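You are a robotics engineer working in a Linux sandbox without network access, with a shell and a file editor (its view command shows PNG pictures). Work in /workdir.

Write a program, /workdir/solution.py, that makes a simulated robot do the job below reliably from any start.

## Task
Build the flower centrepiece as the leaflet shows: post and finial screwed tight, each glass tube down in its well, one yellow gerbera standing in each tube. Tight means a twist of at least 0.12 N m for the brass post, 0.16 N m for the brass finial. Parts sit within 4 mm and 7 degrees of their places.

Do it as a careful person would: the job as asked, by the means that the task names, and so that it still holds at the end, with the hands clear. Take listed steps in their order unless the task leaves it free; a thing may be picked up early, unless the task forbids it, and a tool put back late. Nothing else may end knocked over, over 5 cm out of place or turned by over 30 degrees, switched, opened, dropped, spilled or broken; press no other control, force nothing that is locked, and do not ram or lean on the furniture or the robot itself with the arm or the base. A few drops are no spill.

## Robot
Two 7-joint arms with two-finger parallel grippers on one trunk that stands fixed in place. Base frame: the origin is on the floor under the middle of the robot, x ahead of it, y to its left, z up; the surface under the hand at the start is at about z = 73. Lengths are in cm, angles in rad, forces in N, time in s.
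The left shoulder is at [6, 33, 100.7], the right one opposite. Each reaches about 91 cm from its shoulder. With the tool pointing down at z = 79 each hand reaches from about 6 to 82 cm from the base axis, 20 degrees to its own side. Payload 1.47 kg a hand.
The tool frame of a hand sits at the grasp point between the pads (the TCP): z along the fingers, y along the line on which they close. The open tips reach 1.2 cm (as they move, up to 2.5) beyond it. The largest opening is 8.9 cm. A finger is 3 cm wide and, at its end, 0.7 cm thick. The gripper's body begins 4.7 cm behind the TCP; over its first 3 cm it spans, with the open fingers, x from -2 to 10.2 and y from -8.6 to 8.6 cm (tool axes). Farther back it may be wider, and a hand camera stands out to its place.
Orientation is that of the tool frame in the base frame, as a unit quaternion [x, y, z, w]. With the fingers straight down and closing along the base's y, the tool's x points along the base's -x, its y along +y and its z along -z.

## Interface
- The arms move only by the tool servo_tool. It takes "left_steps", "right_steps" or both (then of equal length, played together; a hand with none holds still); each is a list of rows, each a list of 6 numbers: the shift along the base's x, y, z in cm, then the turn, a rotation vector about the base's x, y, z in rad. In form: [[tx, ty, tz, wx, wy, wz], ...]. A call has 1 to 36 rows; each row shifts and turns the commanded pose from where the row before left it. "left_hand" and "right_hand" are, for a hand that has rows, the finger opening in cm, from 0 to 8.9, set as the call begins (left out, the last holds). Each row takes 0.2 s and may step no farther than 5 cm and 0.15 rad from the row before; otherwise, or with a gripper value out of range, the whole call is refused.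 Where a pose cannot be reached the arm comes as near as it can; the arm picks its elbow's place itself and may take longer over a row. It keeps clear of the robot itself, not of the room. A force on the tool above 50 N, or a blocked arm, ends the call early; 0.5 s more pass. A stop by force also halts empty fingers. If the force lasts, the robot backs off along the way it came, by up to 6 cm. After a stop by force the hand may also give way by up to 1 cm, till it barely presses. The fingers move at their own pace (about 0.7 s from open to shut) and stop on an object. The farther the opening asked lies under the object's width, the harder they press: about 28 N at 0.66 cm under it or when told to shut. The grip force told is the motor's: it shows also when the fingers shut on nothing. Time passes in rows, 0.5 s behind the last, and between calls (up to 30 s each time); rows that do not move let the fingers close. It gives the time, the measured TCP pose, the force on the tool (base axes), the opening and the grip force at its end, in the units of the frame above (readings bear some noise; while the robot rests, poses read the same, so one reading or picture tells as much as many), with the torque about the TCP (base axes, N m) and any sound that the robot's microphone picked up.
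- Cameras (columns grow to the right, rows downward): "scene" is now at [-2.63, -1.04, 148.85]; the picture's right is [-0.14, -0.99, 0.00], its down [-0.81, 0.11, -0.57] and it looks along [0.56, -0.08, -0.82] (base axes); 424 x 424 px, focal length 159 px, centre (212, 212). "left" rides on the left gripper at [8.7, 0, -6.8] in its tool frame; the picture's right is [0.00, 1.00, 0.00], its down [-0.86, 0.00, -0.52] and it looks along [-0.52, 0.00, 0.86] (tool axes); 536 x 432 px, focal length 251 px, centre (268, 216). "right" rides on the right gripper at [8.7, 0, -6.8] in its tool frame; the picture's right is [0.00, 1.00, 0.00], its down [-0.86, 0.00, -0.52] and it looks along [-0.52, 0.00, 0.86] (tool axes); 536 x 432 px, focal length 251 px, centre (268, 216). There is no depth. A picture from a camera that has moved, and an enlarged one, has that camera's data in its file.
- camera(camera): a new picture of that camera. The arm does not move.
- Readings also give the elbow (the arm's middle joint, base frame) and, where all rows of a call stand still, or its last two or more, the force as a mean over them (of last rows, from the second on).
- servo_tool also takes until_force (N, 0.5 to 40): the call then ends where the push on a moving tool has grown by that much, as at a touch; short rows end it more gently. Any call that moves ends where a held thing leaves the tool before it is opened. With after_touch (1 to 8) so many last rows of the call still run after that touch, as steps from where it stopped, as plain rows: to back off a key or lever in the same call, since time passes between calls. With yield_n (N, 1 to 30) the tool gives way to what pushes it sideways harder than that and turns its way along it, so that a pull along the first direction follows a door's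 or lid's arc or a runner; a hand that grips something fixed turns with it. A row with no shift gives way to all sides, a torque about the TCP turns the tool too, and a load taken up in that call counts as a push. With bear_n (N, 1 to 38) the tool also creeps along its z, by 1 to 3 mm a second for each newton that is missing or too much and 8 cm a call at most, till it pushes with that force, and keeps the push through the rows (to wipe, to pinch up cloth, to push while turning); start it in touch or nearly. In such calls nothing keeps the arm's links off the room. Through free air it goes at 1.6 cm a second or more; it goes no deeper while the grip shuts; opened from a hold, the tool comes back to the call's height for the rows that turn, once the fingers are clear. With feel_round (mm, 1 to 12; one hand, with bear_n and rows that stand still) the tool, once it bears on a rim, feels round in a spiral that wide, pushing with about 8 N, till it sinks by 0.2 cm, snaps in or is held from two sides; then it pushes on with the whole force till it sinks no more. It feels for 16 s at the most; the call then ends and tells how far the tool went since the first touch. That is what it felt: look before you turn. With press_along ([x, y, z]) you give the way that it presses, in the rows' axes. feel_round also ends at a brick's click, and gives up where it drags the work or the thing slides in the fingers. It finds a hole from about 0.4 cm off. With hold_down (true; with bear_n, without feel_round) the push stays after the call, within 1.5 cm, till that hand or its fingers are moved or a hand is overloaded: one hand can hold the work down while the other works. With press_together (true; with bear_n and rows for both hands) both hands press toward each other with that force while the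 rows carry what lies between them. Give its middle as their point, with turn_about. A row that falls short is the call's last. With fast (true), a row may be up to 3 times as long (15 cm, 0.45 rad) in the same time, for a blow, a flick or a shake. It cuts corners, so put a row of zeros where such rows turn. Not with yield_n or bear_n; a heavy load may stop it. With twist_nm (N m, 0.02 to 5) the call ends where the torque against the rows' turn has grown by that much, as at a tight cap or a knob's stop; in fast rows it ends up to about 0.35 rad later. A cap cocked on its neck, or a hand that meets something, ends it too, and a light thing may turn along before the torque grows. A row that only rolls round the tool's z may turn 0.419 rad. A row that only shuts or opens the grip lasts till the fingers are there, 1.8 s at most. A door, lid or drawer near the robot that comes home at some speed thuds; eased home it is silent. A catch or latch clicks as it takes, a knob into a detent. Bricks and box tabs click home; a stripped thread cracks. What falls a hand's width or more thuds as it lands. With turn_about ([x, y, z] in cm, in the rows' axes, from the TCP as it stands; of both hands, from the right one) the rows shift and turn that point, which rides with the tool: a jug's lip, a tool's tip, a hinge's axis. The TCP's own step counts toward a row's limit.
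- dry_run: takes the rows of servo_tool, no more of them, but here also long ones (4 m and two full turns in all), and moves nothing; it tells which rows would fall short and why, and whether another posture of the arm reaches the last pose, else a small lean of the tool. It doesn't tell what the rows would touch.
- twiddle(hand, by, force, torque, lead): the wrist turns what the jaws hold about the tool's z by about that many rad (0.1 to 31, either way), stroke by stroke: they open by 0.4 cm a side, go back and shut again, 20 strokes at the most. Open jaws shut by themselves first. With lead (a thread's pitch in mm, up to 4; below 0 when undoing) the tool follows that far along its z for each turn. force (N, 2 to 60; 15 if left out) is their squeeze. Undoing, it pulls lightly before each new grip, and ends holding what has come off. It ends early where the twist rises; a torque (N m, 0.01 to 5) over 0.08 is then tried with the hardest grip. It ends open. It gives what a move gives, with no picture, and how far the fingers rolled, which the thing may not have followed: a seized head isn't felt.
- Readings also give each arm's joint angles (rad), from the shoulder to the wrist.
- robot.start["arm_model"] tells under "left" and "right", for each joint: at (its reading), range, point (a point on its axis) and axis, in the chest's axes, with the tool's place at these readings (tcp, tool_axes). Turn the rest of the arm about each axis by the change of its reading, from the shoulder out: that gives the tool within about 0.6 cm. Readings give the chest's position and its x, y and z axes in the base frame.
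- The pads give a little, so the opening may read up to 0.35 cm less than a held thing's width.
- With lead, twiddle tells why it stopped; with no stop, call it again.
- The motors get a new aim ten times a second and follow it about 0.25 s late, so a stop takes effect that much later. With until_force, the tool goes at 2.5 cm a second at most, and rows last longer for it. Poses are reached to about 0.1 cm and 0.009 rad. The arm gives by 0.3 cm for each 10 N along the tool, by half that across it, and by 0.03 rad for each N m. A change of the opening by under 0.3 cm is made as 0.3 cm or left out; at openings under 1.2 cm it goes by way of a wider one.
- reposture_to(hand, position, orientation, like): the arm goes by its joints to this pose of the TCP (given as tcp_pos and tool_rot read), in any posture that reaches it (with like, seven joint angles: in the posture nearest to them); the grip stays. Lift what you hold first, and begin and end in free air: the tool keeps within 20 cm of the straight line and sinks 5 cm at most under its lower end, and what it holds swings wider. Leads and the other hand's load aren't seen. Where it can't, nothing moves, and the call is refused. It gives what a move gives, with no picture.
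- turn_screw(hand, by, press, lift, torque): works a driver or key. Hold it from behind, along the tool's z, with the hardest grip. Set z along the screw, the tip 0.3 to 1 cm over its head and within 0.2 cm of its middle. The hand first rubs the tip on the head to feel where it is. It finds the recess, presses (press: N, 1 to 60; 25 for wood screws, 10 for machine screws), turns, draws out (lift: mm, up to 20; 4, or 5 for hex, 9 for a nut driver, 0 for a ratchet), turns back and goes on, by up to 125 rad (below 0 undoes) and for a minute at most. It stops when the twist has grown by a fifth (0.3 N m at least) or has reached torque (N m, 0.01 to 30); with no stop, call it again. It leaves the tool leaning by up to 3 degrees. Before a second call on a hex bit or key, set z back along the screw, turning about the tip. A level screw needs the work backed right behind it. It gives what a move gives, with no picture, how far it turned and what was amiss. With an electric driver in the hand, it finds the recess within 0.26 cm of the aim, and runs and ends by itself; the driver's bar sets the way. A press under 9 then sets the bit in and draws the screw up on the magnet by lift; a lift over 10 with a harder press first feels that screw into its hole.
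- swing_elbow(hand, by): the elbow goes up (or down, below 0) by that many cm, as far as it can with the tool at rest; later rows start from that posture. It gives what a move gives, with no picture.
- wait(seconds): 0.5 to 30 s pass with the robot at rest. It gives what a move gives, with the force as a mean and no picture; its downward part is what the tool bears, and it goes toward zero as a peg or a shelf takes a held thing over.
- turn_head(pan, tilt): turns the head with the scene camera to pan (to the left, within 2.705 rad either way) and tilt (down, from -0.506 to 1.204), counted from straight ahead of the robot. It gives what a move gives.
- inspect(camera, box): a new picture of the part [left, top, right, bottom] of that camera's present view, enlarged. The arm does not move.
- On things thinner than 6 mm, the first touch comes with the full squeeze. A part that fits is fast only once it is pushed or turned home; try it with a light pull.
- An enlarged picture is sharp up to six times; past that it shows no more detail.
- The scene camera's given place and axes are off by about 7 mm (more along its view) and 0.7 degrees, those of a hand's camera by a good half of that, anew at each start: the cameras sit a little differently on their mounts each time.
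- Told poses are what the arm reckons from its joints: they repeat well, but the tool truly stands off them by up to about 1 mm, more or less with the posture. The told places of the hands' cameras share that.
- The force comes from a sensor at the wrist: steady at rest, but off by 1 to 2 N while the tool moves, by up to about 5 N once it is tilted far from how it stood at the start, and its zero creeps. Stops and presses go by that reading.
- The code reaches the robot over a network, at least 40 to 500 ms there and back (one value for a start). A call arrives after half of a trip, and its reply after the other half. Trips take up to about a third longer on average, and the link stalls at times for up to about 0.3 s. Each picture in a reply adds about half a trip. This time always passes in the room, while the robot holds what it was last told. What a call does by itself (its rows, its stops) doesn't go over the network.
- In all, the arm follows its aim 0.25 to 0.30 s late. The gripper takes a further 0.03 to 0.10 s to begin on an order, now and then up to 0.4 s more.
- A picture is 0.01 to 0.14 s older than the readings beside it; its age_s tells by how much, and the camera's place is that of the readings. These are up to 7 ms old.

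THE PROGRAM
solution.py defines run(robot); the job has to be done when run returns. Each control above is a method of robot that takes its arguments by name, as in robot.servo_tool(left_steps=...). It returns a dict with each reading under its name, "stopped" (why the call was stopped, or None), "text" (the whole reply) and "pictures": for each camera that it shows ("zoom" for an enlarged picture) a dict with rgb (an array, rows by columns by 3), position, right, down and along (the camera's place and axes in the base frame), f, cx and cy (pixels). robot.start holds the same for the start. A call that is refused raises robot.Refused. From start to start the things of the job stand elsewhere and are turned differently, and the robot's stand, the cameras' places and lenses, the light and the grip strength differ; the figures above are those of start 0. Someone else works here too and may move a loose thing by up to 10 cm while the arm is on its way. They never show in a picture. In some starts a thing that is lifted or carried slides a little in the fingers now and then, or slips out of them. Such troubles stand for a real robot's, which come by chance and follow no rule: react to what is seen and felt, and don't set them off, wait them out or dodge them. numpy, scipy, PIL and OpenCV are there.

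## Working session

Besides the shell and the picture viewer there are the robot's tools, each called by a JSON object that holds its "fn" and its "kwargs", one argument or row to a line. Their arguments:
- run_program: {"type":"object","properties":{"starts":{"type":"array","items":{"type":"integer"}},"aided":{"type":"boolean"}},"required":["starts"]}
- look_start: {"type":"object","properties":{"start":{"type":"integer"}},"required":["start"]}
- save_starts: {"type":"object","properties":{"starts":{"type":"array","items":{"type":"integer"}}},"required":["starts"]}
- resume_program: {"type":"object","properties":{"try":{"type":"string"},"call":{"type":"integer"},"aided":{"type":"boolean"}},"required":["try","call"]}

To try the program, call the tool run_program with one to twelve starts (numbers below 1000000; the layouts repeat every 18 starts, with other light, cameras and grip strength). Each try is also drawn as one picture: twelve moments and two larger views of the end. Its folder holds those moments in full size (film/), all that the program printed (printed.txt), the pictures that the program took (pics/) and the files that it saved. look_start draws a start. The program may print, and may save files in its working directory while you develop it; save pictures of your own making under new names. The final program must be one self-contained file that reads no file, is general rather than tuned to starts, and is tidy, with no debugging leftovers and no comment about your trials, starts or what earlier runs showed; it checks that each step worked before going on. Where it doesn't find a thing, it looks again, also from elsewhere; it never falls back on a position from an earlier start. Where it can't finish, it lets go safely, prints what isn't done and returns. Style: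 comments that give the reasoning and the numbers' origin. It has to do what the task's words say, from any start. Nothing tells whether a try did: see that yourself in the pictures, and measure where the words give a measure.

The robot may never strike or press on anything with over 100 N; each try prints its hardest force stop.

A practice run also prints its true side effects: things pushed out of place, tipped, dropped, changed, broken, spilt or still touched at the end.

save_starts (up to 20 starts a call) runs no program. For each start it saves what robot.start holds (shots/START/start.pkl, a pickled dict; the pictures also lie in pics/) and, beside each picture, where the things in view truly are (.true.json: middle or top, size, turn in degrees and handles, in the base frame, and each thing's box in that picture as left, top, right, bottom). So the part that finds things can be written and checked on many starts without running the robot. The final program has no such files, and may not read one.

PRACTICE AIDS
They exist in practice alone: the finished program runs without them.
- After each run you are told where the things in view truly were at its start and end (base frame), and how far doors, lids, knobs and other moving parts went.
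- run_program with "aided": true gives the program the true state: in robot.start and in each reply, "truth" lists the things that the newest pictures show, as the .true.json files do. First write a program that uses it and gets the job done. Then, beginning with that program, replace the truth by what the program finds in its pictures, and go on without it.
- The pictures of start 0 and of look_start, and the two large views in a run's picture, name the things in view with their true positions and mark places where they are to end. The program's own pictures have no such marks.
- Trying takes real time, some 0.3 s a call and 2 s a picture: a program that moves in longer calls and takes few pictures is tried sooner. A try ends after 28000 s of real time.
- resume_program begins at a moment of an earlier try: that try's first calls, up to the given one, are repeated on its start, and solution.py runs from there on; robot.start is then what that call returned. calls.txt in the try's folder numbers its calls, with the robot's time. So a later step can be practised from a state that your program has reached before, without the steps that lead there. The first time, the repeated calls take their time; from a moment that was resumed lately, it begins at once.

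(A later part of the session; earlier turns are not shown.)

```bash
cd /workdir && ls && cat devlib.py && cat kin.py && cat solution.py | head -100
```

```text
__pycache__
c0.npy
devlib.py
dump.py
kin.py
meas.py
mont.py
pics
rect.py
runs
shots
showshots.py
solution.py
start0
view
import numpy as np, json, pickle
from scipy.spatial.transform import Rotation as Rot
D=Rot.from_quat([0,1,0,0])
CAM=np.array([8.66,0,-6.75]); ALONG=np.array([-0.517,0,0.856])
def ori(yaw=0,pitch=0):
    "yaw: heading of -x_tool; pitch>0: fingers point outward (camera on the near/upper side)... degrees"
    return Rot.from_euler('z',yaw,degrees=True)*Rot.from_euler('y',-pitch,degrees=True)*D
class Dev:
    def __init__(s,robot):
        s.r=robot; s.st=dict(robot.start); s.shots=[]
    def pose(s,h): return np.array(s.st[h+'_tcp_pos']),Rot.from_quat(s.st[h+'_tool_rot'])
    def rows(s,h,p,R=None,v=4,wv=0.13):
        p0,R0=s.pose(h)
        if R is None:R=R0
        w=(R*R0.inv()).as_rotvec(); d=np.array(p)-p0
        n=int(max(1,np.ceil(np.linalg.norm(d)/v),np.ceil(np.linalg.norm(w)/wv)))
        return [[float(x) for x in list(d/n)+list(w/n)]]*n
    def up(s,r):
        s.st.update({k:v for k,v in r.items() if k!='pictures'}); return r
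    def go(s,h,p,R=None,v=4,hand=None,**kw):
        rows=s.rows(h,p,R,v)
        if hand is not None: kw[h+'_hand']=hand
        while rows:
            r=s.up(s.r.servo_tool(**{h+'_steps':rows[:36]},**kw)); rows=rows[36:]
            if r['stopped']: break
        e=np.array(p)-s.pose(h)[0]
        print(h,'go',np.round(p,2),'err',np.round(e,2),'q',s.st[h+'_joint angles'],'F',s.st[h+'_force'],'gap',s.st[h+'_finger_gap'],s.st[h+'_finger_force'],'t',s.st['time'],r['stopped'] or '')
        return r
    def grip(s,h,w):
        r=s.up(s.r.servo_tool(**{h+'_steps':[[0]*6],h+'_hand':w}))
        print(h,'grip',w,s.st[h+'_finger_gap'],s.st[h+'_finger_force'],s.st[h+'_force'],s.st[h+'_tcp_pos'])
        return r
    def snap(s,h,tag,target=None,half=None):
        if target is None:
            r=s.r.camera(camera=h); pic=r['pictures'][h]
        else:
            if h=='scene':
                c=s.r.start['pictures']['scene']; q=np.array(target)-c['position']; x,y,z=q@c['right'],q@c['down'],q@c['along']; f=c['f'];cx=cy=212;W=H=424
            else:
                p,R=s.pose(h); q=R.inv().apply(np.array(target)-p)-CAM
                x,y,z=q[1],q@np.array([-0.856,0,-0.517]),q@ALONG; f=251.3;cx=268;cy=216;W=536;H=432
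            u=cx+f*x/z; v=cy+f*y/z; b=f*half/z; a=b*W/H
            box=[int(max(0,u-a)),int(max(0,v-b)),int(min(W,u+a)),int(min(H,v+b))]
            r=s.r.inspect(camera=h,box=box); pic=r['pictures']['zoom']
        s.shots.append(dict(tag=tag,hand=h,pic=pic,st={k:v for k,v in s.st.items() if k not in('pictures','arm_model','text')},keys=list(r.keys())))
        pickle.dump(s.shots,open('shots.pkl','wb'))
        return r
    def view(s,h,target,dist,R,off=0,**kw):
        "camera at dist from target, the target on the optical axis turned by off deg toward picture top"
        d=Rot.from_euler('y',off,degrees=True).apply(ALONG)
        p=np.array(target)-R.apply(CAM+d*dist)
        return s.go(h,p,R,**kw)
    def truth(s,*names):
        r=s.r.wait(seconds=.5); s.up(r)
        for t in r.get('truth',[]):
            if any(n in t['name'] for n in names): print('   T',t['name'],t['centre'],t['yaw'],t['tilt'],t['foot_top_z'])
    def say(s,r,h='right'):
        s.up(r); keys=[k for k in r if not k.startswith(('left_','right_','chest','head','pictures','truth','text','left j','right j'))]
        print('   >',{k:r[k] for k in keys},r[h+'_tcp_pos'],r[h+'_force'],r[h+'_torque'],r[h+'_finger_gap'],r[h+'_finger_force'],r[h+'_joint angles'][6]); return r
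def U(a): return np.array([np.cos(np.radians(a)),np.sin(np.radians(a)),0])
Z=np.array([0,0,1.])
import numpy as np
from scipy.spatial.transform import Rotation as Rot
def rodr(a,t):
    K=np.array([[0,-a[2],a[1]],[a[2],0,-a[0]],[-a[1],a[0],0]]); return np.eye(3)+np.sin(t)*K+(1-np.cos(t))*K@K
class Kin:
    def __init__(s,start,h):
        m=start['arm_model'][h]; C=np.array(start['chest axes']).T; c=np.array(start['chest position'])
        s.at=np.array(m['at']); s.lim=np.array(m['range']); s.pt=np.array(m['point'])@C.T+c; s.ax=np.array(m['axis'])@C.T; s.ax/=np.linalg.norm(s.ax,axis=1)[:,None]
        s.tcp=C@m['tcp']+c; s.R=C@np.array(m['tool_axes']).T
    def fk(s,q):
        R=np.eye(3);t=np.zeros(3);P=[];A=[]
        for i in range(7):
            P.append(R@s.pt[i]+t);A.append(R@s.ax[i])
            r=rodr(s.ax[i],q[i]-s.at[i]); t=t+R@(s.pt[i]-r@s.pt[i]); R=R@r
        return R@s.tcp+t,R@s.R,np.array(P),np.array(A)
    def track(s,q,p,R,it=6):
        q=np.array(q,float)
        for _ in range(it):
            pp,RR,P,A=s.fk(q); e=np.r_[(p-pp)/100,Rot.from_matrix(R@RR.T).as_rotvec()]
            J=np.r_[np.cross(A,pp-P).T/100,A.T]
            q=q+J.T@np.linalg.solve(J@J.T+1e-4*np.eye(6),e)
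        return q
import sys; sys.path.insert(0,'/workdir')
from devlib import *
np.set_printoptions(precision=2,suppress=True,linewidth=200)
def run(robot):
    d=Dev(robot); h='right'
    F=np.array([49.1,-7.03,74.8]); FA=5.3
    d.go('left',[35,35,105],ori(0)); d.go('left',[40,35,105],ori(90)); d.go('left',[45,30,105],ori(180))
    for k,T in enumerate([[42.0, -30.4],[36.4, -14.8],[33.1, -2.3],[33.2, -28.6],[62.5, -8.7]]):
        T=np.array(T+[83.]); R=ori(180 if k<4 else 90)
        d.go(h,T+[0,0,14],R,hand=4.5); d.go(h,T+[0,0,.5]); d.grip(h,2.3 if k else 0); d.go(h,T+[0,0,14])
        W=F+6*U(FA+72*k); W[2]=0
        if k==0: d.snap(h,'tube')
        R=ori(FA+72*k+(180 if k in(0,1,4) else 0))
        d.go(h,W+[0,0,97],R); d.go(h,W+[0,0,92.3],R)
        if k==0: d.snap(h,'over')
        d.go(h,W+[0,0,84.],R,v=.5,until_force=3); d.truth('glass')
        d.grip(h,4.0); d.go(h,W+[0,0,97])
    d.snap(h,'tubes'); d.truth('glass','holder')
    d.go(h,[40,-45,100],ori(180)); d.go(h,[45,-32,97],ori(270,-20))
    h='left'
    for C,a,k,beta,s in[([49.4,24.5,75.9],78,4,30,12.2),([60.1,22.3,75.9],78,3,30,12.2),([42.8,19.8,75.9],-102,2,10,9.5)]:
        E=np.array(C)-8.2*U(a); G=E+s*U(a); R=ori(a+180,beta); zt=R.apply(Z); tcp=G-1.5*zt
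        d.go(h,tcp+[0,0,18],ori(180),hand=3.0);d.go(h,tcp+[0,0,12],R); d.go(h,tcp-5*zt); d.snap(h,'pre'); d.go(h,tcp,v=1.5); d.grip(h,0); d.snap(h,'held')
        loc=R.inv().apply(E-tcp)
        d.go(h,tcp+[0,0,10]); d.truth('gerb');d.go(h,tcp+[0,0,22]); 
        R=ori(110,beta-90); W=F+6*U(FA+72*k); W[2]=0
        d.go(h,[45,15,102],R); d.go(h,W+[0,0,86]-R.apply(loc),R); d.snap(h,'over'); d.snap('right','r',W+[0,0,88],12); d.truth('gerb')
        d.go(h,W+[0,0,74.2+12.2-s]-R.apply(loc),R,v=.5,until_force=2); d.snap('right','r',W+[0,0,85],10); d.truth('gerb')
        d.grip(h,3.0); p=d.pose(h)[0]; d.go(h,p+6*U(110)); d.go(h,p+15*U(110)+8*Z); d.snap('right','r',W+[0,0,85],10); d.truth('gerb')
```

```bash
cd /workdir && cat dump.py && python3 dump.py | head -150; cat meas.py; cat rect.py; cat mont.py; cat showshots.py
```

```text
import json,pickle
for s in range(18):
    seen={}
    for c in ['scene','right','left']:
        for t in json.load(open(f'shots/{s}/pics/000_{c}.true.json'))['things']:
            seen[(t['name'],tuple(t['centre']))]=t
    d=pickle.load(open(f'shots/{s}/start.pkl','rb'))
    print('== start',s,'L',d['left_tcp_pos'],'R',d['right_tcp_pos'],d['head pan, tilt'], 'f',[d['pictures'][c]['f'] for c in ['scene','right','left']], d['chest position'])
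    for k,t in sorted(seen.items()):
        print('   ',t['name'][:22].ljust(22),t['centre'],t['size'],'yaw',t['yaw'],'tilt',t['tilt'],t['foot_top_z'], {a:b for a,b in t.items() if a not in('name','centre','size','yaw','tilt','foot_top_z','box')} or '')
== start 0 L [50.97, 9.68, 102.94] R [38.7, -25.42, 106.47] [-0.136, 0.965] f [159.4, 251.3, 251.3] [-0.01, -0.01, 100.7]
    brass finial           [32.7, -39.3, 74.4] [3.0, 3.0, 2.8] yaw 166.0 tilt 0 [73.0, 75.8] 
    brass post             [41.1, -38.1, 74.1] [2.2, 2.2, 8.1] yaw -136.0 tilt 90 [73.0, 75.2] 
    five-ring tube holder  [61.9, -39.1, 73.8] [14.5, 15.0, 1.6] yaw -151.0 tilt 0 [73.0, 74.6] 
    glass flower tube      [33.1, -2.3, 78.0] [2.6, 2.6, 10.0] yaw 4.0 tilt 0 [73.0, 83.0] 
    glass flower tube      [33.2, -28.6, 78.0] [2.6, 2.6, 10.0] yaw -178.0 tilt 0 [73.0, 83.0] 
    glass flower tube      [36.4, -14.8, 78.0] [2.6, 2.6, 10.0] yaw -39.0 tilt 0 [73.0, 83.0] 
    glass flower tube      [42.0, -30.4, 78.0] [2.6, 2.6, 10.0] yaw -15.0 tilt 0 [73.0, 83.0] 
    glass flower tube      [62.5, -8.7, 78.0] [2.6, 2.6, 10.0] yaw 22.0 tilt 0 [73.0, 83.0] 
    marble foot            [49.5, -6.4, 74.5] [17.0, 17.0, 3.1] yaw 6.0 tilt 0 [73.0, 76.1] 
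    wooden flower rest     [54.2, 20.5, 74.6] [4.4, 27.0, 3.3] yaw -102.0 tilt 0 [73.0, 76.3] 
    wooden tube stand      [49.0, -22.8, 73.8] [4.8, 29.6, 1.7] yaw -90.0 tilt 0 [73.0, 74.7] 
    yellow silk gerbera    [42.8, 19.8, 75.9] [5.7, 6.0, 16.4] yaw -86.0 tilt 90 [73.0, 78.7] 
    yellow silk gerbera    [49.4, 24.5, 75.9] [5.7, 6.0, 16.4] yaw 94.0 tilt 90 [73.0, 78.7] 
    yellow silk gerbera    [53.6, 17.5, 75.9] [5.7, 6.0, 16.4] yaw -86.0 tilt 90 [73.0, 78.7] 
    yellow silk gerbera    [60.1, 22.3, 75.9] [5.7, 6.0, 16.4] yaw 94.0 tilt 90 [73.0, 78.7] 
    yellow silk gerbera    [64.3, 15.3, 75.9] [5.7, 6.0, 16.4] yaw -86.0 tilt 90 [73.0, 78.7] 
== start 1 L [44.44, 12.88, 99.29] R [37.12, -27.62, 107.96] [-0.178, 0.96] f [170.3, 251.3, 251.3] [0.01, 0.0, 100.7]
    brass finial           [44.9, -34.4, 74.4] [3.0, 3.0, 2.8] yaw 103.0 tilt 0 [73.0, 75.8] 
    brass post             [34.7, -39.0, 74.1] [2.2, 2.2, 8.1] yaw 175.0 tilt 90 [73.0, 75.2] 
    five-ring tube holder  [57.1, -43.8, 73.8] [14.5, 15.0, 1.6] yaw -171.0 tilt 0 [73.0, 74.6] 
    glass flower tube      [32.8, 7.7, 78.0] [2.6, 2.6, 10.0] yaw -150.0 tilt 0 [73.0, 83.0] 
    glass flower tube      [35.2, -34.2, 78.0] [2.6, 2.6, 10.0] yaw -126.0 tilt 0 [73.0, 83.0] 
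    glass flower tube      [59.7, -9.1, 78.0] [2.6, 2.6, 10.0] yaw 179.0 tilt 0 [73.0, 83.0] 
    glass flower tube      [68.0, -23.3, 74.3] [2.6, 2.6, 10.0] yaw -80.0 tilt 90 [72.7, 75.8] 
    glass flower tube      [68.4, -10.6, 78.0] [2.6, 2.6, 10.0] yaw -103.0 tilt 0 [73.0, 83.0] 
    marble foot            [46.1, -7.5, 74.5] [17.0, 17.0, 3.1] yaw -19.0 tilt 0 [73.0, 76.1] 
    wooden flower rest     [56.2, 18.0, 74.6] [4.4, 27.0, 3.3] yaw -84.0 tilt 0 [73.0, 76.3] 
    wooden tube stand      [48.2, -24.1, 73.8] [4.8, 29.6, 1.7] yaw -86.0 tilt 0 [73.0, 74.7] 
    yellow silk gerbera    [45.5, 14.0, 75.9] [5.7, 6.0, 16.4] yaw -69.0 tilt 90 [73.0, 78.7] 
    yellow silk gerbera    [50.4, 20.4, 75.9] [5.7, 6.0, 16.4] yaw 111.0 tilt 90 [73.0, 78.7] 
    yellow silk gerbera    [56.5, 15.1, 75.9] [5.7, 6.0, 16.4] yaw -69.0 tilt 90 [73.0, 78.7] 
    yellow silk gerbera    [61.4, 21.5, 75.9] [5.7, 6.0, 16.4] yaw 111.0 tilt 90 [73.0, 78.7] 
    yellow silk gerbera    [67.4, 16.1, 75.9] [5.7, 6.0, 16.4] yaw -69.0 tilt 90 [73.0, 78.7] 
== start 2 L [38.54, -6.99, 107.61] R [44.22, -46.33, 102.46] [-0.325, 0.948] f [219.5, 251.3, 251.3] [-0.01, 0.0, 100.7]
    brass finial           [49.9, -44.3, 74.4] [3.0, 3.0, 2.8] yaw 60.0 tilt 0 [73.0, 75.8] 
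    brass post             [34.1, -37.1, 74.1] [2.2, 2.2, 8.1] yaw 137.0 tilt 90 [73.0, 75.2] 
    five-ring tube holder  [63.7, -51.5, 73.8] [14.5, 15.0, 1.6] yaw 2.0 tilt 0 [73.0, 74.6] 
    glass flower tube      [44.7, -54.2, 78.0] [2.6, 2.6, 10.0] yaw -43.0 tilt 0 [73.0, 83.0] 
    glass flower tube      [45.3, -21.0, 78.0] [2.6, 2.6, 10.0] yaw -86.0 tilt 0 [73.0, 83.0] 
    glass flower tube      [51.1, -56.3, 78.0] [2.6, 2.6, 10.0] yaw 137.0 tilt 0 [73.0, 83.0] 
    glass flower tube      [51.5, -50.4, 78.0] [2.6, 2.6, 10.0] yaw -110.0 tilt 0 [73.0, 83.0] 
    glass flower tube      [72.2, -39.6, 78.0] [2.6, 2.6, 10.0] yaw -71.0 tilt 0 [73.0, 83.0] 
    marble foot            [59.4, -22.2, 74.5] [17.0, 17.0, 3.1] yaw -2.0 tilt 0 [73.0, 76.1] 
    wooden flower rest     [54.3, 3.9, 74.6] [4.4, 27.0, 3.3] yaw -75.0 tilt 0 [73.0, 76.3] 
    wooden tube stand      [54.0, -37.8, 73.8] [4.8, 29.6, 1.7] yaw -90.0 tilt 0 [73.0, 74.7] 
    yellow silk gerbera    [44.4, -1.7, 75.9] [5.7, 6.0, 16.4] yaw -60.0 tilt 90 [73.0, 78.7] 
    yellow silk gerbera    [48.2, 5.4, 75.9] [5.7, 6.0, 16.4] yaw 120.0 tilt 90 [73.0, 78.7] 
    yellow silk gerbera    [55.1, 1.0, 75.9] [5.7, 6.0, 16.4] yaw -60.0 tilt 90 [73.0, 78.7] 
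    yellow silk gerbera    [58.9, 8.2, 75.9] [5.7, 6.0, 16.4] yaw 120.0 tilt 90 [73.0, 78.7] 
    yellow silk gerbera    [65.7, 3.8, 75.9] [5.7, 6.0, 16.4] yaw -60.0 tilt 90 [73.0, 78.7] 
== start 3 L [38.0, 9.36, 107.22] R [40.56, -22.3, 107.89] [-0.234, 0.976] f [188.0, 251.3, 251.3] [-0.01, 0.01, 100.7]
    brass finial           [38.6, -35.0, 74.4] [3.0, 3.0, 2.8] yaw 39.0 tilt 0 [73.0, 75.8] 
    brass post             [37.7, -3.9, 74.1] [2.2, 2.2, 8.1] yaw -50.0 tilt 90 [73.0, 75.2] 
    five-ring tube holder  [58.5, -41.3, 73.8] [14.5, 15.0, 1.6] yaw 111.0 tilt 0 [73.0, 74.6] 
    glass flower tube      [32.8, -11.6, 78.0] [2.6, 2.6, 10.0] yaw 35.0 tilt 0 [73.0, 83.0] 
    glass flower tube      [33.6, -18.9, 78.0] [2.6, 2.6, 10.0] yaw 64.0 tilt 0 [73.0, 83.0] 
    glass flower tube      [43.4, -48.0, 78.0] [2.6, 2.6, 10.0] yaw 150.0 tilt 0 [73.0, 83.0] 
    glass flower tube      [64.0, -20.4, 78.0] [2.6, 2.6, 10.0] yaw 2.0 tilt 0 [73.0, 83.0] 
    glass flower tube      [66.5, -13.7, 78.0] [2.6, 2.6, 10.0] yaw 97.0 tilt 0 [73.0, 83.0] 
    marble foot            [50.3, -12.3, 74.5] [17.0, 17.0, 3.1] yaw 1.0 tilt 0 [73.0, 76.1] 
    wooden flower rest     [46.8, 12.5, 74.6] [4.4, 27.0, 3.3] yaw -95.0 tilt 0 [73.0, 76.3] 
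    wooden tube stand      [49.0, -27.8, 73.8] [4.8, 29.6, 1.7] yaw -90.0 tilt 0 [73.0, 74.7] 
    yellow silk gerbera    [35.6, 10.6, 75.9] [5.7, 6.0, 16.4] yaw -80.0 tilt 90 [73.0, 78.7] 
    yellow silk gerbera    [41.6, 16.0, 75.9] [5.7, 6.0, 16.4] yaw 100.0 tilt 90 [73.0, 78.7] 
    yellow silk gerbera    [46.5, 9.6, 75.9] [5.7, 6.0, 16.4] yaw -80.0 tilt 90 [73.0, 78.7] 
    yellow silk gerbera    [52.5, 15.0, 75.9] [5.7, 6.0, 16.4] yaw 100.0 tilt 90 [73.0, 78.7] 
    yellow silk gerbera    [57.5, 8.6, 75.9] [5.7, 6.0, 16.4] yaw -80.0 tilt 90 [73.0, 78.7] 
== start 4 L [51.83, 3.2, 97.47] R [47.35, -32.5, 102.64] [-0.168, 1.03] f [186.7, 251.3, 251.3] [0.02, 0.0, 100.69]
    brass finial           [35.9, -34.7, 74.4] [3.0, 3.0, 2.8] yaw 145.0 tilt 0 [73.0, 75.8] 
    brass post             [42.0, -43.6, 74.1] [2.2, 2.2, 8.1] yaw 98.0 tilt 90 [73.0, 75.2] 
    five-ring tube holder  [53.0, -47.0, 73.8] [14.5, 15.0, 1.6] yaw 177.0 tilt 0 [73.0, 74.6] 
    glass flower tube      [33.9, -19.8, 78.0] [2.6, 2.6, 10.0] yaw -137.0 tilt 0 [73.0, 83.0] 
    glass flower tube      [34.5, -41.2, 78.0] [2.6, 2.6, 10.0] yaw 87.0 tilt 0 [73.0, 83.0] 
    glass flower tube      [35.3, -5.3, 78.0] [2.6, 2.6, 10.0] yaw -81.0 tilt 0 [73.0, 83.0] 
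    glass flower tube      [61.3, -8.3, 78.0] [2.6, 2.6, 10.0] yaw 72.0 tilt 0 [73.0, 83.0] 
    glass flower tube      [69.9, -46.3, 78.0] [2.6, 2.6, 10.0] yaw 21.0 tilt 0 [73.0, 83.0] 
    marble foot            [48.4, -12.7, 74.5] [17.0, 17.0, 3.1] yaw -7.0 tilt 0 [73.0, 76.1] 
    wooden flower rest     [45.1, 13.8, 74.6] [4.4, 27.0, 3.3] yaw -86.0 tilt 0 [73.0, 76.3] 
    wooden tube stand      [49.0, -27.8, 73.8] [4.8, 29.6, 1.7] yaw -90.0 tilt 0 [73.0, 74.7] 
    yellow silk gerbera    [34.4, 10.0, 75.9] [5.7, 6.0, 16.4] yaw -70.0 tilt 90 [73.0, 78.7] 
    yellow silk gerbera    [39.4, 16.4, 75.9] [5.7, 6.0, 16.4] yaw 110.0 tilt 90 [73.0, 78.7] 
    yellow silk gerbera    [45.3, 10.9, 75.9] [5.7, 6.0, 16.4] yaw -70.0 tilt 90 [73.0, 78.7] 
    yellow silk gerbera    [50.4, 17.2, 75.9] [5.7, 6.0, 16.4] yaw 110.0 tilt 90 [73.0, 78.7] 
    yellow silk gerbera    [56.3, 11.7, 75.9] [5.7, 6.0, 16.4] yaw -70.0 tilt 90 [73.0, 78.7] 
== start 5 L [37.74, 10.45, 107.48] R [41.1, -21.31, 107.98] [-0.127, 0.895] f [200.8, 251.3, 251.3] [0.0, 0.0, 100.71]
    brass finial           [43.4, -41.7, 74.4] [3.0, 3.0, 2.8] yaw 56.0 tilt 0 [73.0, 75.8] 
    brass post             [41.2, -32.4, 74.1] [2.2, 2.2, 8.1] yaw -38.0 tilt 90 [73.0, 75.2] 
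    five-ring tube holder  [63.0, -36.9, 73.8] [14.5, 15.0, 1.6] yaw 80.0 tilt 0 [73.0, 74.6] 
    glass flower tube      [35.4, -39.4, 78.0] [2.6, 2.6, 10.0] yaw -115.0 tilt 0 [73.0, 83.0] 
    glass flower tube      [49.5, -30.8, 78.0] [2.6, 2.6, 10.0] yaw 22.0 tilt 0 [73.0, 83.0] 
    glass flower tube      [69.1, -12.6, 78.0] [2.6, 2.6, 10.0] yaw 140.0 tilt 0 [73.0, 83.0] 
    glass flower tube      [69.6, 1.9, 78.0] [2.6, 2.6, 10.0] yaw 82.0 tilt 0 [73.0, 83.0] 
    glass flower tube      [71.6, -19.1, 78.0] [2.6, 2.6, 10.0] yaw -109.0 tilt 0 [73.0, 83.0] 
    marble foot            [54.7, -6.8, 74.5] [17.0, 17.0, 3.1] yaw -95.0 tilt 0 [73.0, 76.1] 
    wooden flower rest     [55.0, 20.1, 74.6] [4.4, 27.0, 3.3] yaw -90.0 tilt 0 [73.0, 76.3] 
    wooden tube stand      [54.0, -22.8, 73.8] [4.8, 29.6, 1.7] yaw -90.0 tilt 0 [73.0, 74.7] 
    yellow silk gerbera    [44.1, 17.1, 75.9] [5.7, 6.0, 16.4] yaw -74.0 tilt 90 [73.0, 78.7] 
    yellow silk gerbera    [49.5, 23.1, 75.9] [5.7, 6.0, 16.4] yaw 106.0 tilt 90 [73.0, 78.7] 
    yellow silk gerbera    [55.1, 17.2, 75.9] [5.7, 6.0, 16.4] yaw -74.0 tilt 90 [73.0, 78.7] 
    yellow silk gerbera    [60.5, 23.2, 75.9] [5.7, 6.0, 16.4] yaw 106.0 tilt 90 [73.0, 78.7] 
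    yellow silk gerbera    [66.1, 17.2, 75.9] [5.7, 6.0, 16.4] yaw -74.0 tilt 90 [73.0, 78.7] 
== start 6 L [46.24, 1.96, 105.3] R [43.47, -47.09, 103.01] [-0.145, 0.963] f [214.3, 251.3, 251.3] [-0.02, 0.02, 100.69]
    brass finial           [39.2, -35.9, 74.4] [3.0, 3.0, 2.8] yaw -91.0 tilt 0 [73.0, 75.8] 
    brass post             [40.9, -44.6, 74.1] [2.2, 2.2, 8.1] yaw 119.0 tilt 90 [73.0, 75.2] 
    five-ring tube holder  [64.6, -36.6, 73.8] [14.5, 15.0, 1.6] yaw 166.0 tilt 0 [73.0, 74.6] 
    glass flower tube      [31.8, -28.7, 78.0] [2.6, 2.6, 10.0] yaw -107.0 tilt 0 [73.0, 83.0] 
    glass flower tube      [33.8, -39.0, 78.0] [2.6, 2.6, 10.0] yaw -178.0 tilt 0 [73.0, 83.0] 
    glass flower tube      [34.1, -0.8, 78.0] [2.6, 2.6, 10.0] yaw 141.0 tilt 0 [73.0, 83.0] 
    glass flower tube      [37.0, -16.3, 78.0] [2.6, 2.6, 10.0] yaw 123.0 tilt 0 [73.0, 83.0] 
    glass flower tube      [51.0, -34.3, 78.0] [2.6, 2.6, 10.0] yaw -80.0 tilt 0 [73.0, 83.0] 
    marble foot            [50.4, -9.0, 74.5] [17.0, 17.0, 3.1] yaw -8.0 tilt 0 [73.0, 76.1] 
    wooden flower rest     [45.9, 20.3, 74.6] [4.4, 27.0, 3.3] yaw -83.0 tilt 0 [73.0, 76.3] 
    wooden tube stand      [49.0, -22.8, 73.8] [4.8, 29.6, 1.7] yaw -90.0 tilt 0 [73.0, 74.7] 
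    yellow silk gerbera    [35.3, 16.0, 75.9] [5.7, 6.0, 16.4] yaw -68.0 tilt 90 [73.0, 78.7] 
    yellow silk gerbera    [40.1, 22.6, 75.9] [5.7, 6.0, 16.4] yaw 112.0 tilt 90 [73.0, 78.7] 
    yellow silk gerbera    [46.2, 17.3, 75.9] [5.7, 6.0, 16.4] yaw -68.0 tilt 90 [73.0, 78.7] 
    yellow silk gerbera    [51.0, 23.9, 75.9] [5.7, 6.0, 16.4] yaw 112.0 tilt 90 [73.0, 78.7] 
    yellow silk gerbera    [57.2, 18.6, 75.9] [5.7, 6.0, 16.4] yaw -68.0 tilt 90 [73.0, 78.7] 
== start 7 L [45.96, -5.42, 100.34] R [35.78, -53.8, 106.49] [-0.358, 0.909] f [158.8, 251.3, 251.3] [0.0, -0.0, 100.7]
    brass finial           [35.9, -43.2, 74.4] [3.0, 3.0, 2.8] yaw -30.0 tilt 0 [73.0, 75.8] 
    brass post             [52.8, -54.0, 74.1] [2.2, 2.2, 8.1] yaw -165.0 tilt 90 [73.0, 75.2] 
    five-ring tube holder  [68.9, -53.8, 73.8] [14.5, 15.0, 1.6] yaw -3.0 tilt 0 [73.0, 74.6] 
    glass flower tube      [38.9, -19.8, 78.0] [2.6, 2.6, 10.0] yaw -11.0 tilt 0 [73.0, 83.0] 
    glass flower tube      [40.2, -30.5, 78.0] [2.6, 2.6, 10.0] yaw 16.0 tilt 0 [73.0, 83.0] 
    glass flower tube      [42.3, -54.7, 78.0] [2.6, 2.6, 10.0] yaw -106.0 tilt 0 [73.0, 83.0] 
    glass flower tube      [57.7, -43.1, 78.5] [2.6, 2.6, 10.0] yaw -75.0 tilt 0 [73.5, 83.5] 
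    glass flower tube      [69.3, -30.0, 78.0] [2.6, 2.6, 10.0] yaw 41.0 tilt 0 [73.0, 83.0] 
    marble foot            [55.7, -22.4, 74.5] [17.0, 17.0, 3.1] yaw 7.0 tilt 0 [73.0, 76.1] 
    wooden flower rest     [58.1, 3.4, 74.6] [4.4, 27.0, 3.3] yaw -97.0 tilt 0 [73.0, 76.3] 
    wooden tube stand      [54.7, -40.7, 73.8] [4.8, 29.6, 1.7] yaw -95.0 tilt 0 [73.0, 74.7] 
    yellow silk gerbera    [46.8, 1.8, 75.9] [5.7, 6.0, 16.4] yaw -81.0 tilt 90 [73.0, 78.7] 
    yellow silk gerbera    [53.0, 7.0, 75.9] [5.7, 6.0, 16.4] yaw 99.0 tilt 90 [73.0, 78.7] 
    yellow silk gerbera    [57.7, 0.4, 75.9] [5.7, 6.0, 16.4] yaw -81.0 tilt 90 [73.0, 78.7] 
    yellow silk gerbera    [63.9, 5.7, 75.9] [5.7, 6.0, 16.4] yaw 99.0 tilt 90 [73.0, 78.7] 
    yellow silk gerbera    [68.6, -0.9, 75.9] [5.7, 6.0, 16.4] yaw -81.0 tilt 90 [73.0, 78.7] 
== start 8 L [46.28, 0.13, 98.29] R [37.11, -41.12, 107.85] [-0.284, 0.918] f [174.5, 251.3, 251.3] [-0.01, 0.0, 100.71]
    brass finial           [42.8, -45.2, 74.4] [3.0, 3.0, 2.8] yaw 174.0 tilt 0 [73.0, 75.8] 
    brass post             [33.7, -36.8, 74.1] [2.2, 2.2, 8.1] yaw 176.0 tilt 90 [73.0, 75.2] 
    five-ring tube holder  [66.8, -46.0, 73.8] [14.5, 15.0, 1.6] yaw 172.0 tilt 0 [73.0, 74.6] 
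    glass flower tube      [35.6, -52.0, 78.0] [2.6, 2.6, 10.0] yaw -133.0 tilt 0 [73.0, 83.0] 
    glass flower tube      [37.3, -41.7, 78.0] [2.6, 2.6, 10.0] yaw -35.0 tilt 0 [73.0, 83.0] 
    glass flower tube      [41.6, -19.9, 78.0] [2.6, 2.6, 10.0] yaw -53.0 tilt 0 [73.0, 83.0] 
    glass flower tube      [51.1, -43.2, 78.0] [2.6, 2.6, 10.0] yaw -9.0 tilt 0 [73.0, 83.0] 
    glass flower tube      [70.9, -11.7, 78.0] [2.6, 2.6, 10.0] yaw -166.0 tilt 0 [73.0, 83.0] 
    marble foot            [58.4, -15.7, 74.5] [17.0, 17.0, 3.1] yaw -1.0 tilt 0 [73.0, 76.1] 
    wooden flower rest     [53.7, 6.0, 74.6] [4.4, 27.0, 3.3] yaw -83.0 tilt 0 [73.0, 76.3] 
    wooden tube stand      [54.0, -32.8, 73.8] [4.8, 29.6, 1.7] yaw -90.0 tilt 0 [73.0, 74.7] 
    yellow silk gerbera    [43.1, 1.6, 75.9] [5.7, 6.0, 16.4] yaw -67.0 tilt 90 [73.0, 78.7] 
    yellow silk gerbera    [47.8, 8.2, 75.9] [5.7, 6.0, 16.4] yaw 113.0 tilt 90 [73.0, 78.7] 
import numpy as np,cv2,pickle
from scipy.spatial.transform import Rotation as Rot
from scipy.optimize import least_squares
from scipy.ndimage import map_coordinates
np.set_printoptions(precision=3,suppress=True,linewidth=200)
def cam(pic,c):
    M=np.array([pic['right'],pic['down'],pic['along']]); return pic['position']+c[:3]@M, Rot.from_rotvec(c[3:]).as_matrix()@M
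def proj(pic,c,P):
    C,M=cam(pic,c); q=(P-C)@M.T; return q[...,:2]/q[...,2:]*pic['f']+[pic['cx']-.5,pic['cy']-.5]
def circ(c,r,t): return np.array(c)+r*np.c_[np.cos(t),np.sin(t),0*t]
def edges(pic,p,n,w):
    im=cv2.GaussianBlur(pic['rgb'].astype('f'),(0,0),.8); s=np.arange(-w,w+.1,.25)
    Q=p[:,None]+s[None,:,None]*n[:,None]
    v=np.stack([map_coordinates(im[...,k],[Q[...,1],Q[...,0]],order=1,mode='constant',cval=np.nan) for k in range(3)],-1)
    g=np.linalg.norm(v[:,4:]-v[:,:-4],axis=-1); ok=np.isfinite(g).all(1); g=np.nan_to_num(g); k=g.argmax(1)
    return p+s[2:-2][k][:,None]*n, ok&(g.max(1)>4)&(k>0)&(k<g.shape[1]-1)
def fit(pics,model,x0,ws,sig,show=None):
    x=np.array(x0,float)
    for w in ws:
        obs=[]
        for pic in pics:
            c,P,Pn=model(x,pic,None); p=proj(pic,c,P); t=proj(pic,c,Pn)-p; t/=np.linalg.norm(t,axis=1)[:,None]; n=t[:,::-1]*[1,-1]
            e,ok=edges(pic,p,n,w); obs.append((e,n,ok))
        def res(x):
            o=[]
            for pic,(e,n,ok) in zip(pics,obs):
                c,P,_=model(x,pic,None); o.append(((proj(pic,c,P)-e)*n).sum(1)[ok])
            return np.r_[np.concatenate(o),(x-x0)/sig]
        r=least_squares(res,x,loss='cauchy',f_scale=max(.7,w/4),x_scale=sig); x=r.x
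    print(x,'med',np.median(abs(r.fun)))
    if show:
        from mont import mont
        ims=[]
        for pic in pics:
            im=pic['rgb'][:,:,::-1].copy(); c,P,_=model(x,pic,None)
            for u,v in proj(pic,c,P):
                if 0<=u<535 and 0<=v<431: im[int(round(v)),int(round(u))]=(0,0,255)
            ims.append(im)
        mont(ims,show,3)
    return x
import numpy as np,cv2,pickle
from scipy.spatial.transform import Rotation as Rot
def proj(pic,P):
    q=P-pic['position']; z=q@pic['along']
    return pic['cx']+pic['f']*(q@pic['right'])/z, pic['cy']+pic['f']*(q@pic['down'])/z
def rect(pic,o,ex,ey,xr,yr,s=20,grid=2):
    X,Y=np.meshgrid(np.arange(xr[0],xr[1],1/s),np.arange(yr[0],yr[1],1/s))
    P=np.array(o)+X[...,None]*np.array(ex)+Y[...,None]*np.array(ey)
    u,v=proj(pic,P)
    im=cv2.remap(pic['rgb'][:,:,::-1].copy(),(u-.5).astype('f'),(v-.5).astype('f'),cv2.INTER_CUBIC)
    if grid:
        ov=im.copy()
        for x in np.arange(np.ceil(xr[0]/grid)*grid,xr[1],grid):
            c=int(round((x-xr[0])*s)); cv2.line(ov,(c,0),(c,9999),(255,0,0) if x else (0,0,255),1); cv2.putText(im,'%g'%x,(c+2,im.shape[0]-4),0,.35,(0,255,255))
        for y in np.arange(np.ceil(yr[0]/grid)*grid,yr[1],grid):
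            c=int(round((y-yr[0])*s)); cv2.line(ov,(0,c),(9999,c),(255,0,0) if y else (0,0,255),1); cv2.putText(im,'%g'%y,(2,c-2),0,.35,(0,255,255))
        im=cv2.addWeighted(im,.7,ov,.3,0)
    return im
import sys,cv2,numpy as np
def mont(files,out,cols=3,scale=1.0,labels=None):
    ims=[cv2.imread(f) if isinstance(f,str) else f for f in files]
    if scale!=1: ims=[cv2.resize(i,None,fx=scale,fy=scale,interpolation=cv2.INTER_AREA if scale<1 else cv2.INTER_CUBIC) for i in ims]
    h=max(i.shape[0] for i in ims); w=max(i.shape[1] for i in ims)
    rows=(len(ims)+cols-1)//cols
    M=np.zeros((rows*h,cols*w,3),np.uint8)
    for k,i in enumerate(ims):
        i=i.copy()
        lab=labels[k] if labels else (files[k][-28:] if isinstance(files[k],str) else str(k))
        cv2.putText(i,lab,(3,12),0,0.4,(0,0,255),1)
        M[k//cols*h:k//cols*h+i.shape[0],k%cols*w:k%cols*w+i.shape[1]]=i
    cv2.imwrite(out,M)
if __name__=='__main__':
    mont(sys.argv[4:],sys.argv[1],int(sys.argv[2]),float(sys.argv[3]))
import pickle,sys,cv2
from mont import mont
S=pickle.load(open(sys.argv[1]+'/shots.pkl','rb'))
idx=[int(a) for a in sys.argv[3:]] or range(len(S))
print([(i,s['tag']) for i,s in enumerate(S)])
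mont([S[i]['pic']['rgb'][:,:,::-1].copy() for i in idx],'view/a.png',int(sys.argv[2]),labels=[f"{i} {S[i]['tag']}" for i in idx])Traceback (most recent call last):
  File "/workdir/dump.py", line 8, in <module>
    print('== start',s,'L',d['left_tcp_pos'],'R',d['right_tcp_pos'],d['head pan, tilt'], 'f',[d['pictures'][c]['f'] for c in ['scene','right','left']], d['chest position'])
    ~~~~~^^^^^^^^^^^^^^^^^^^^^^^^^^^^^^^^^^^^^^^^^^^^^^^^^^^^^^^^^^^^^^^^^^^^^^^^^^^^^^^^^^^^^^^^^^^^^^^^^^^^^^^^^^^^^^^^^^^^^^^^^^^^^^^^^^^^^^^^^^^^^^^^^^^^^^^^^^^^^^^^^^^
BrokenPipeError: [Errno 32] Broken pipe
```

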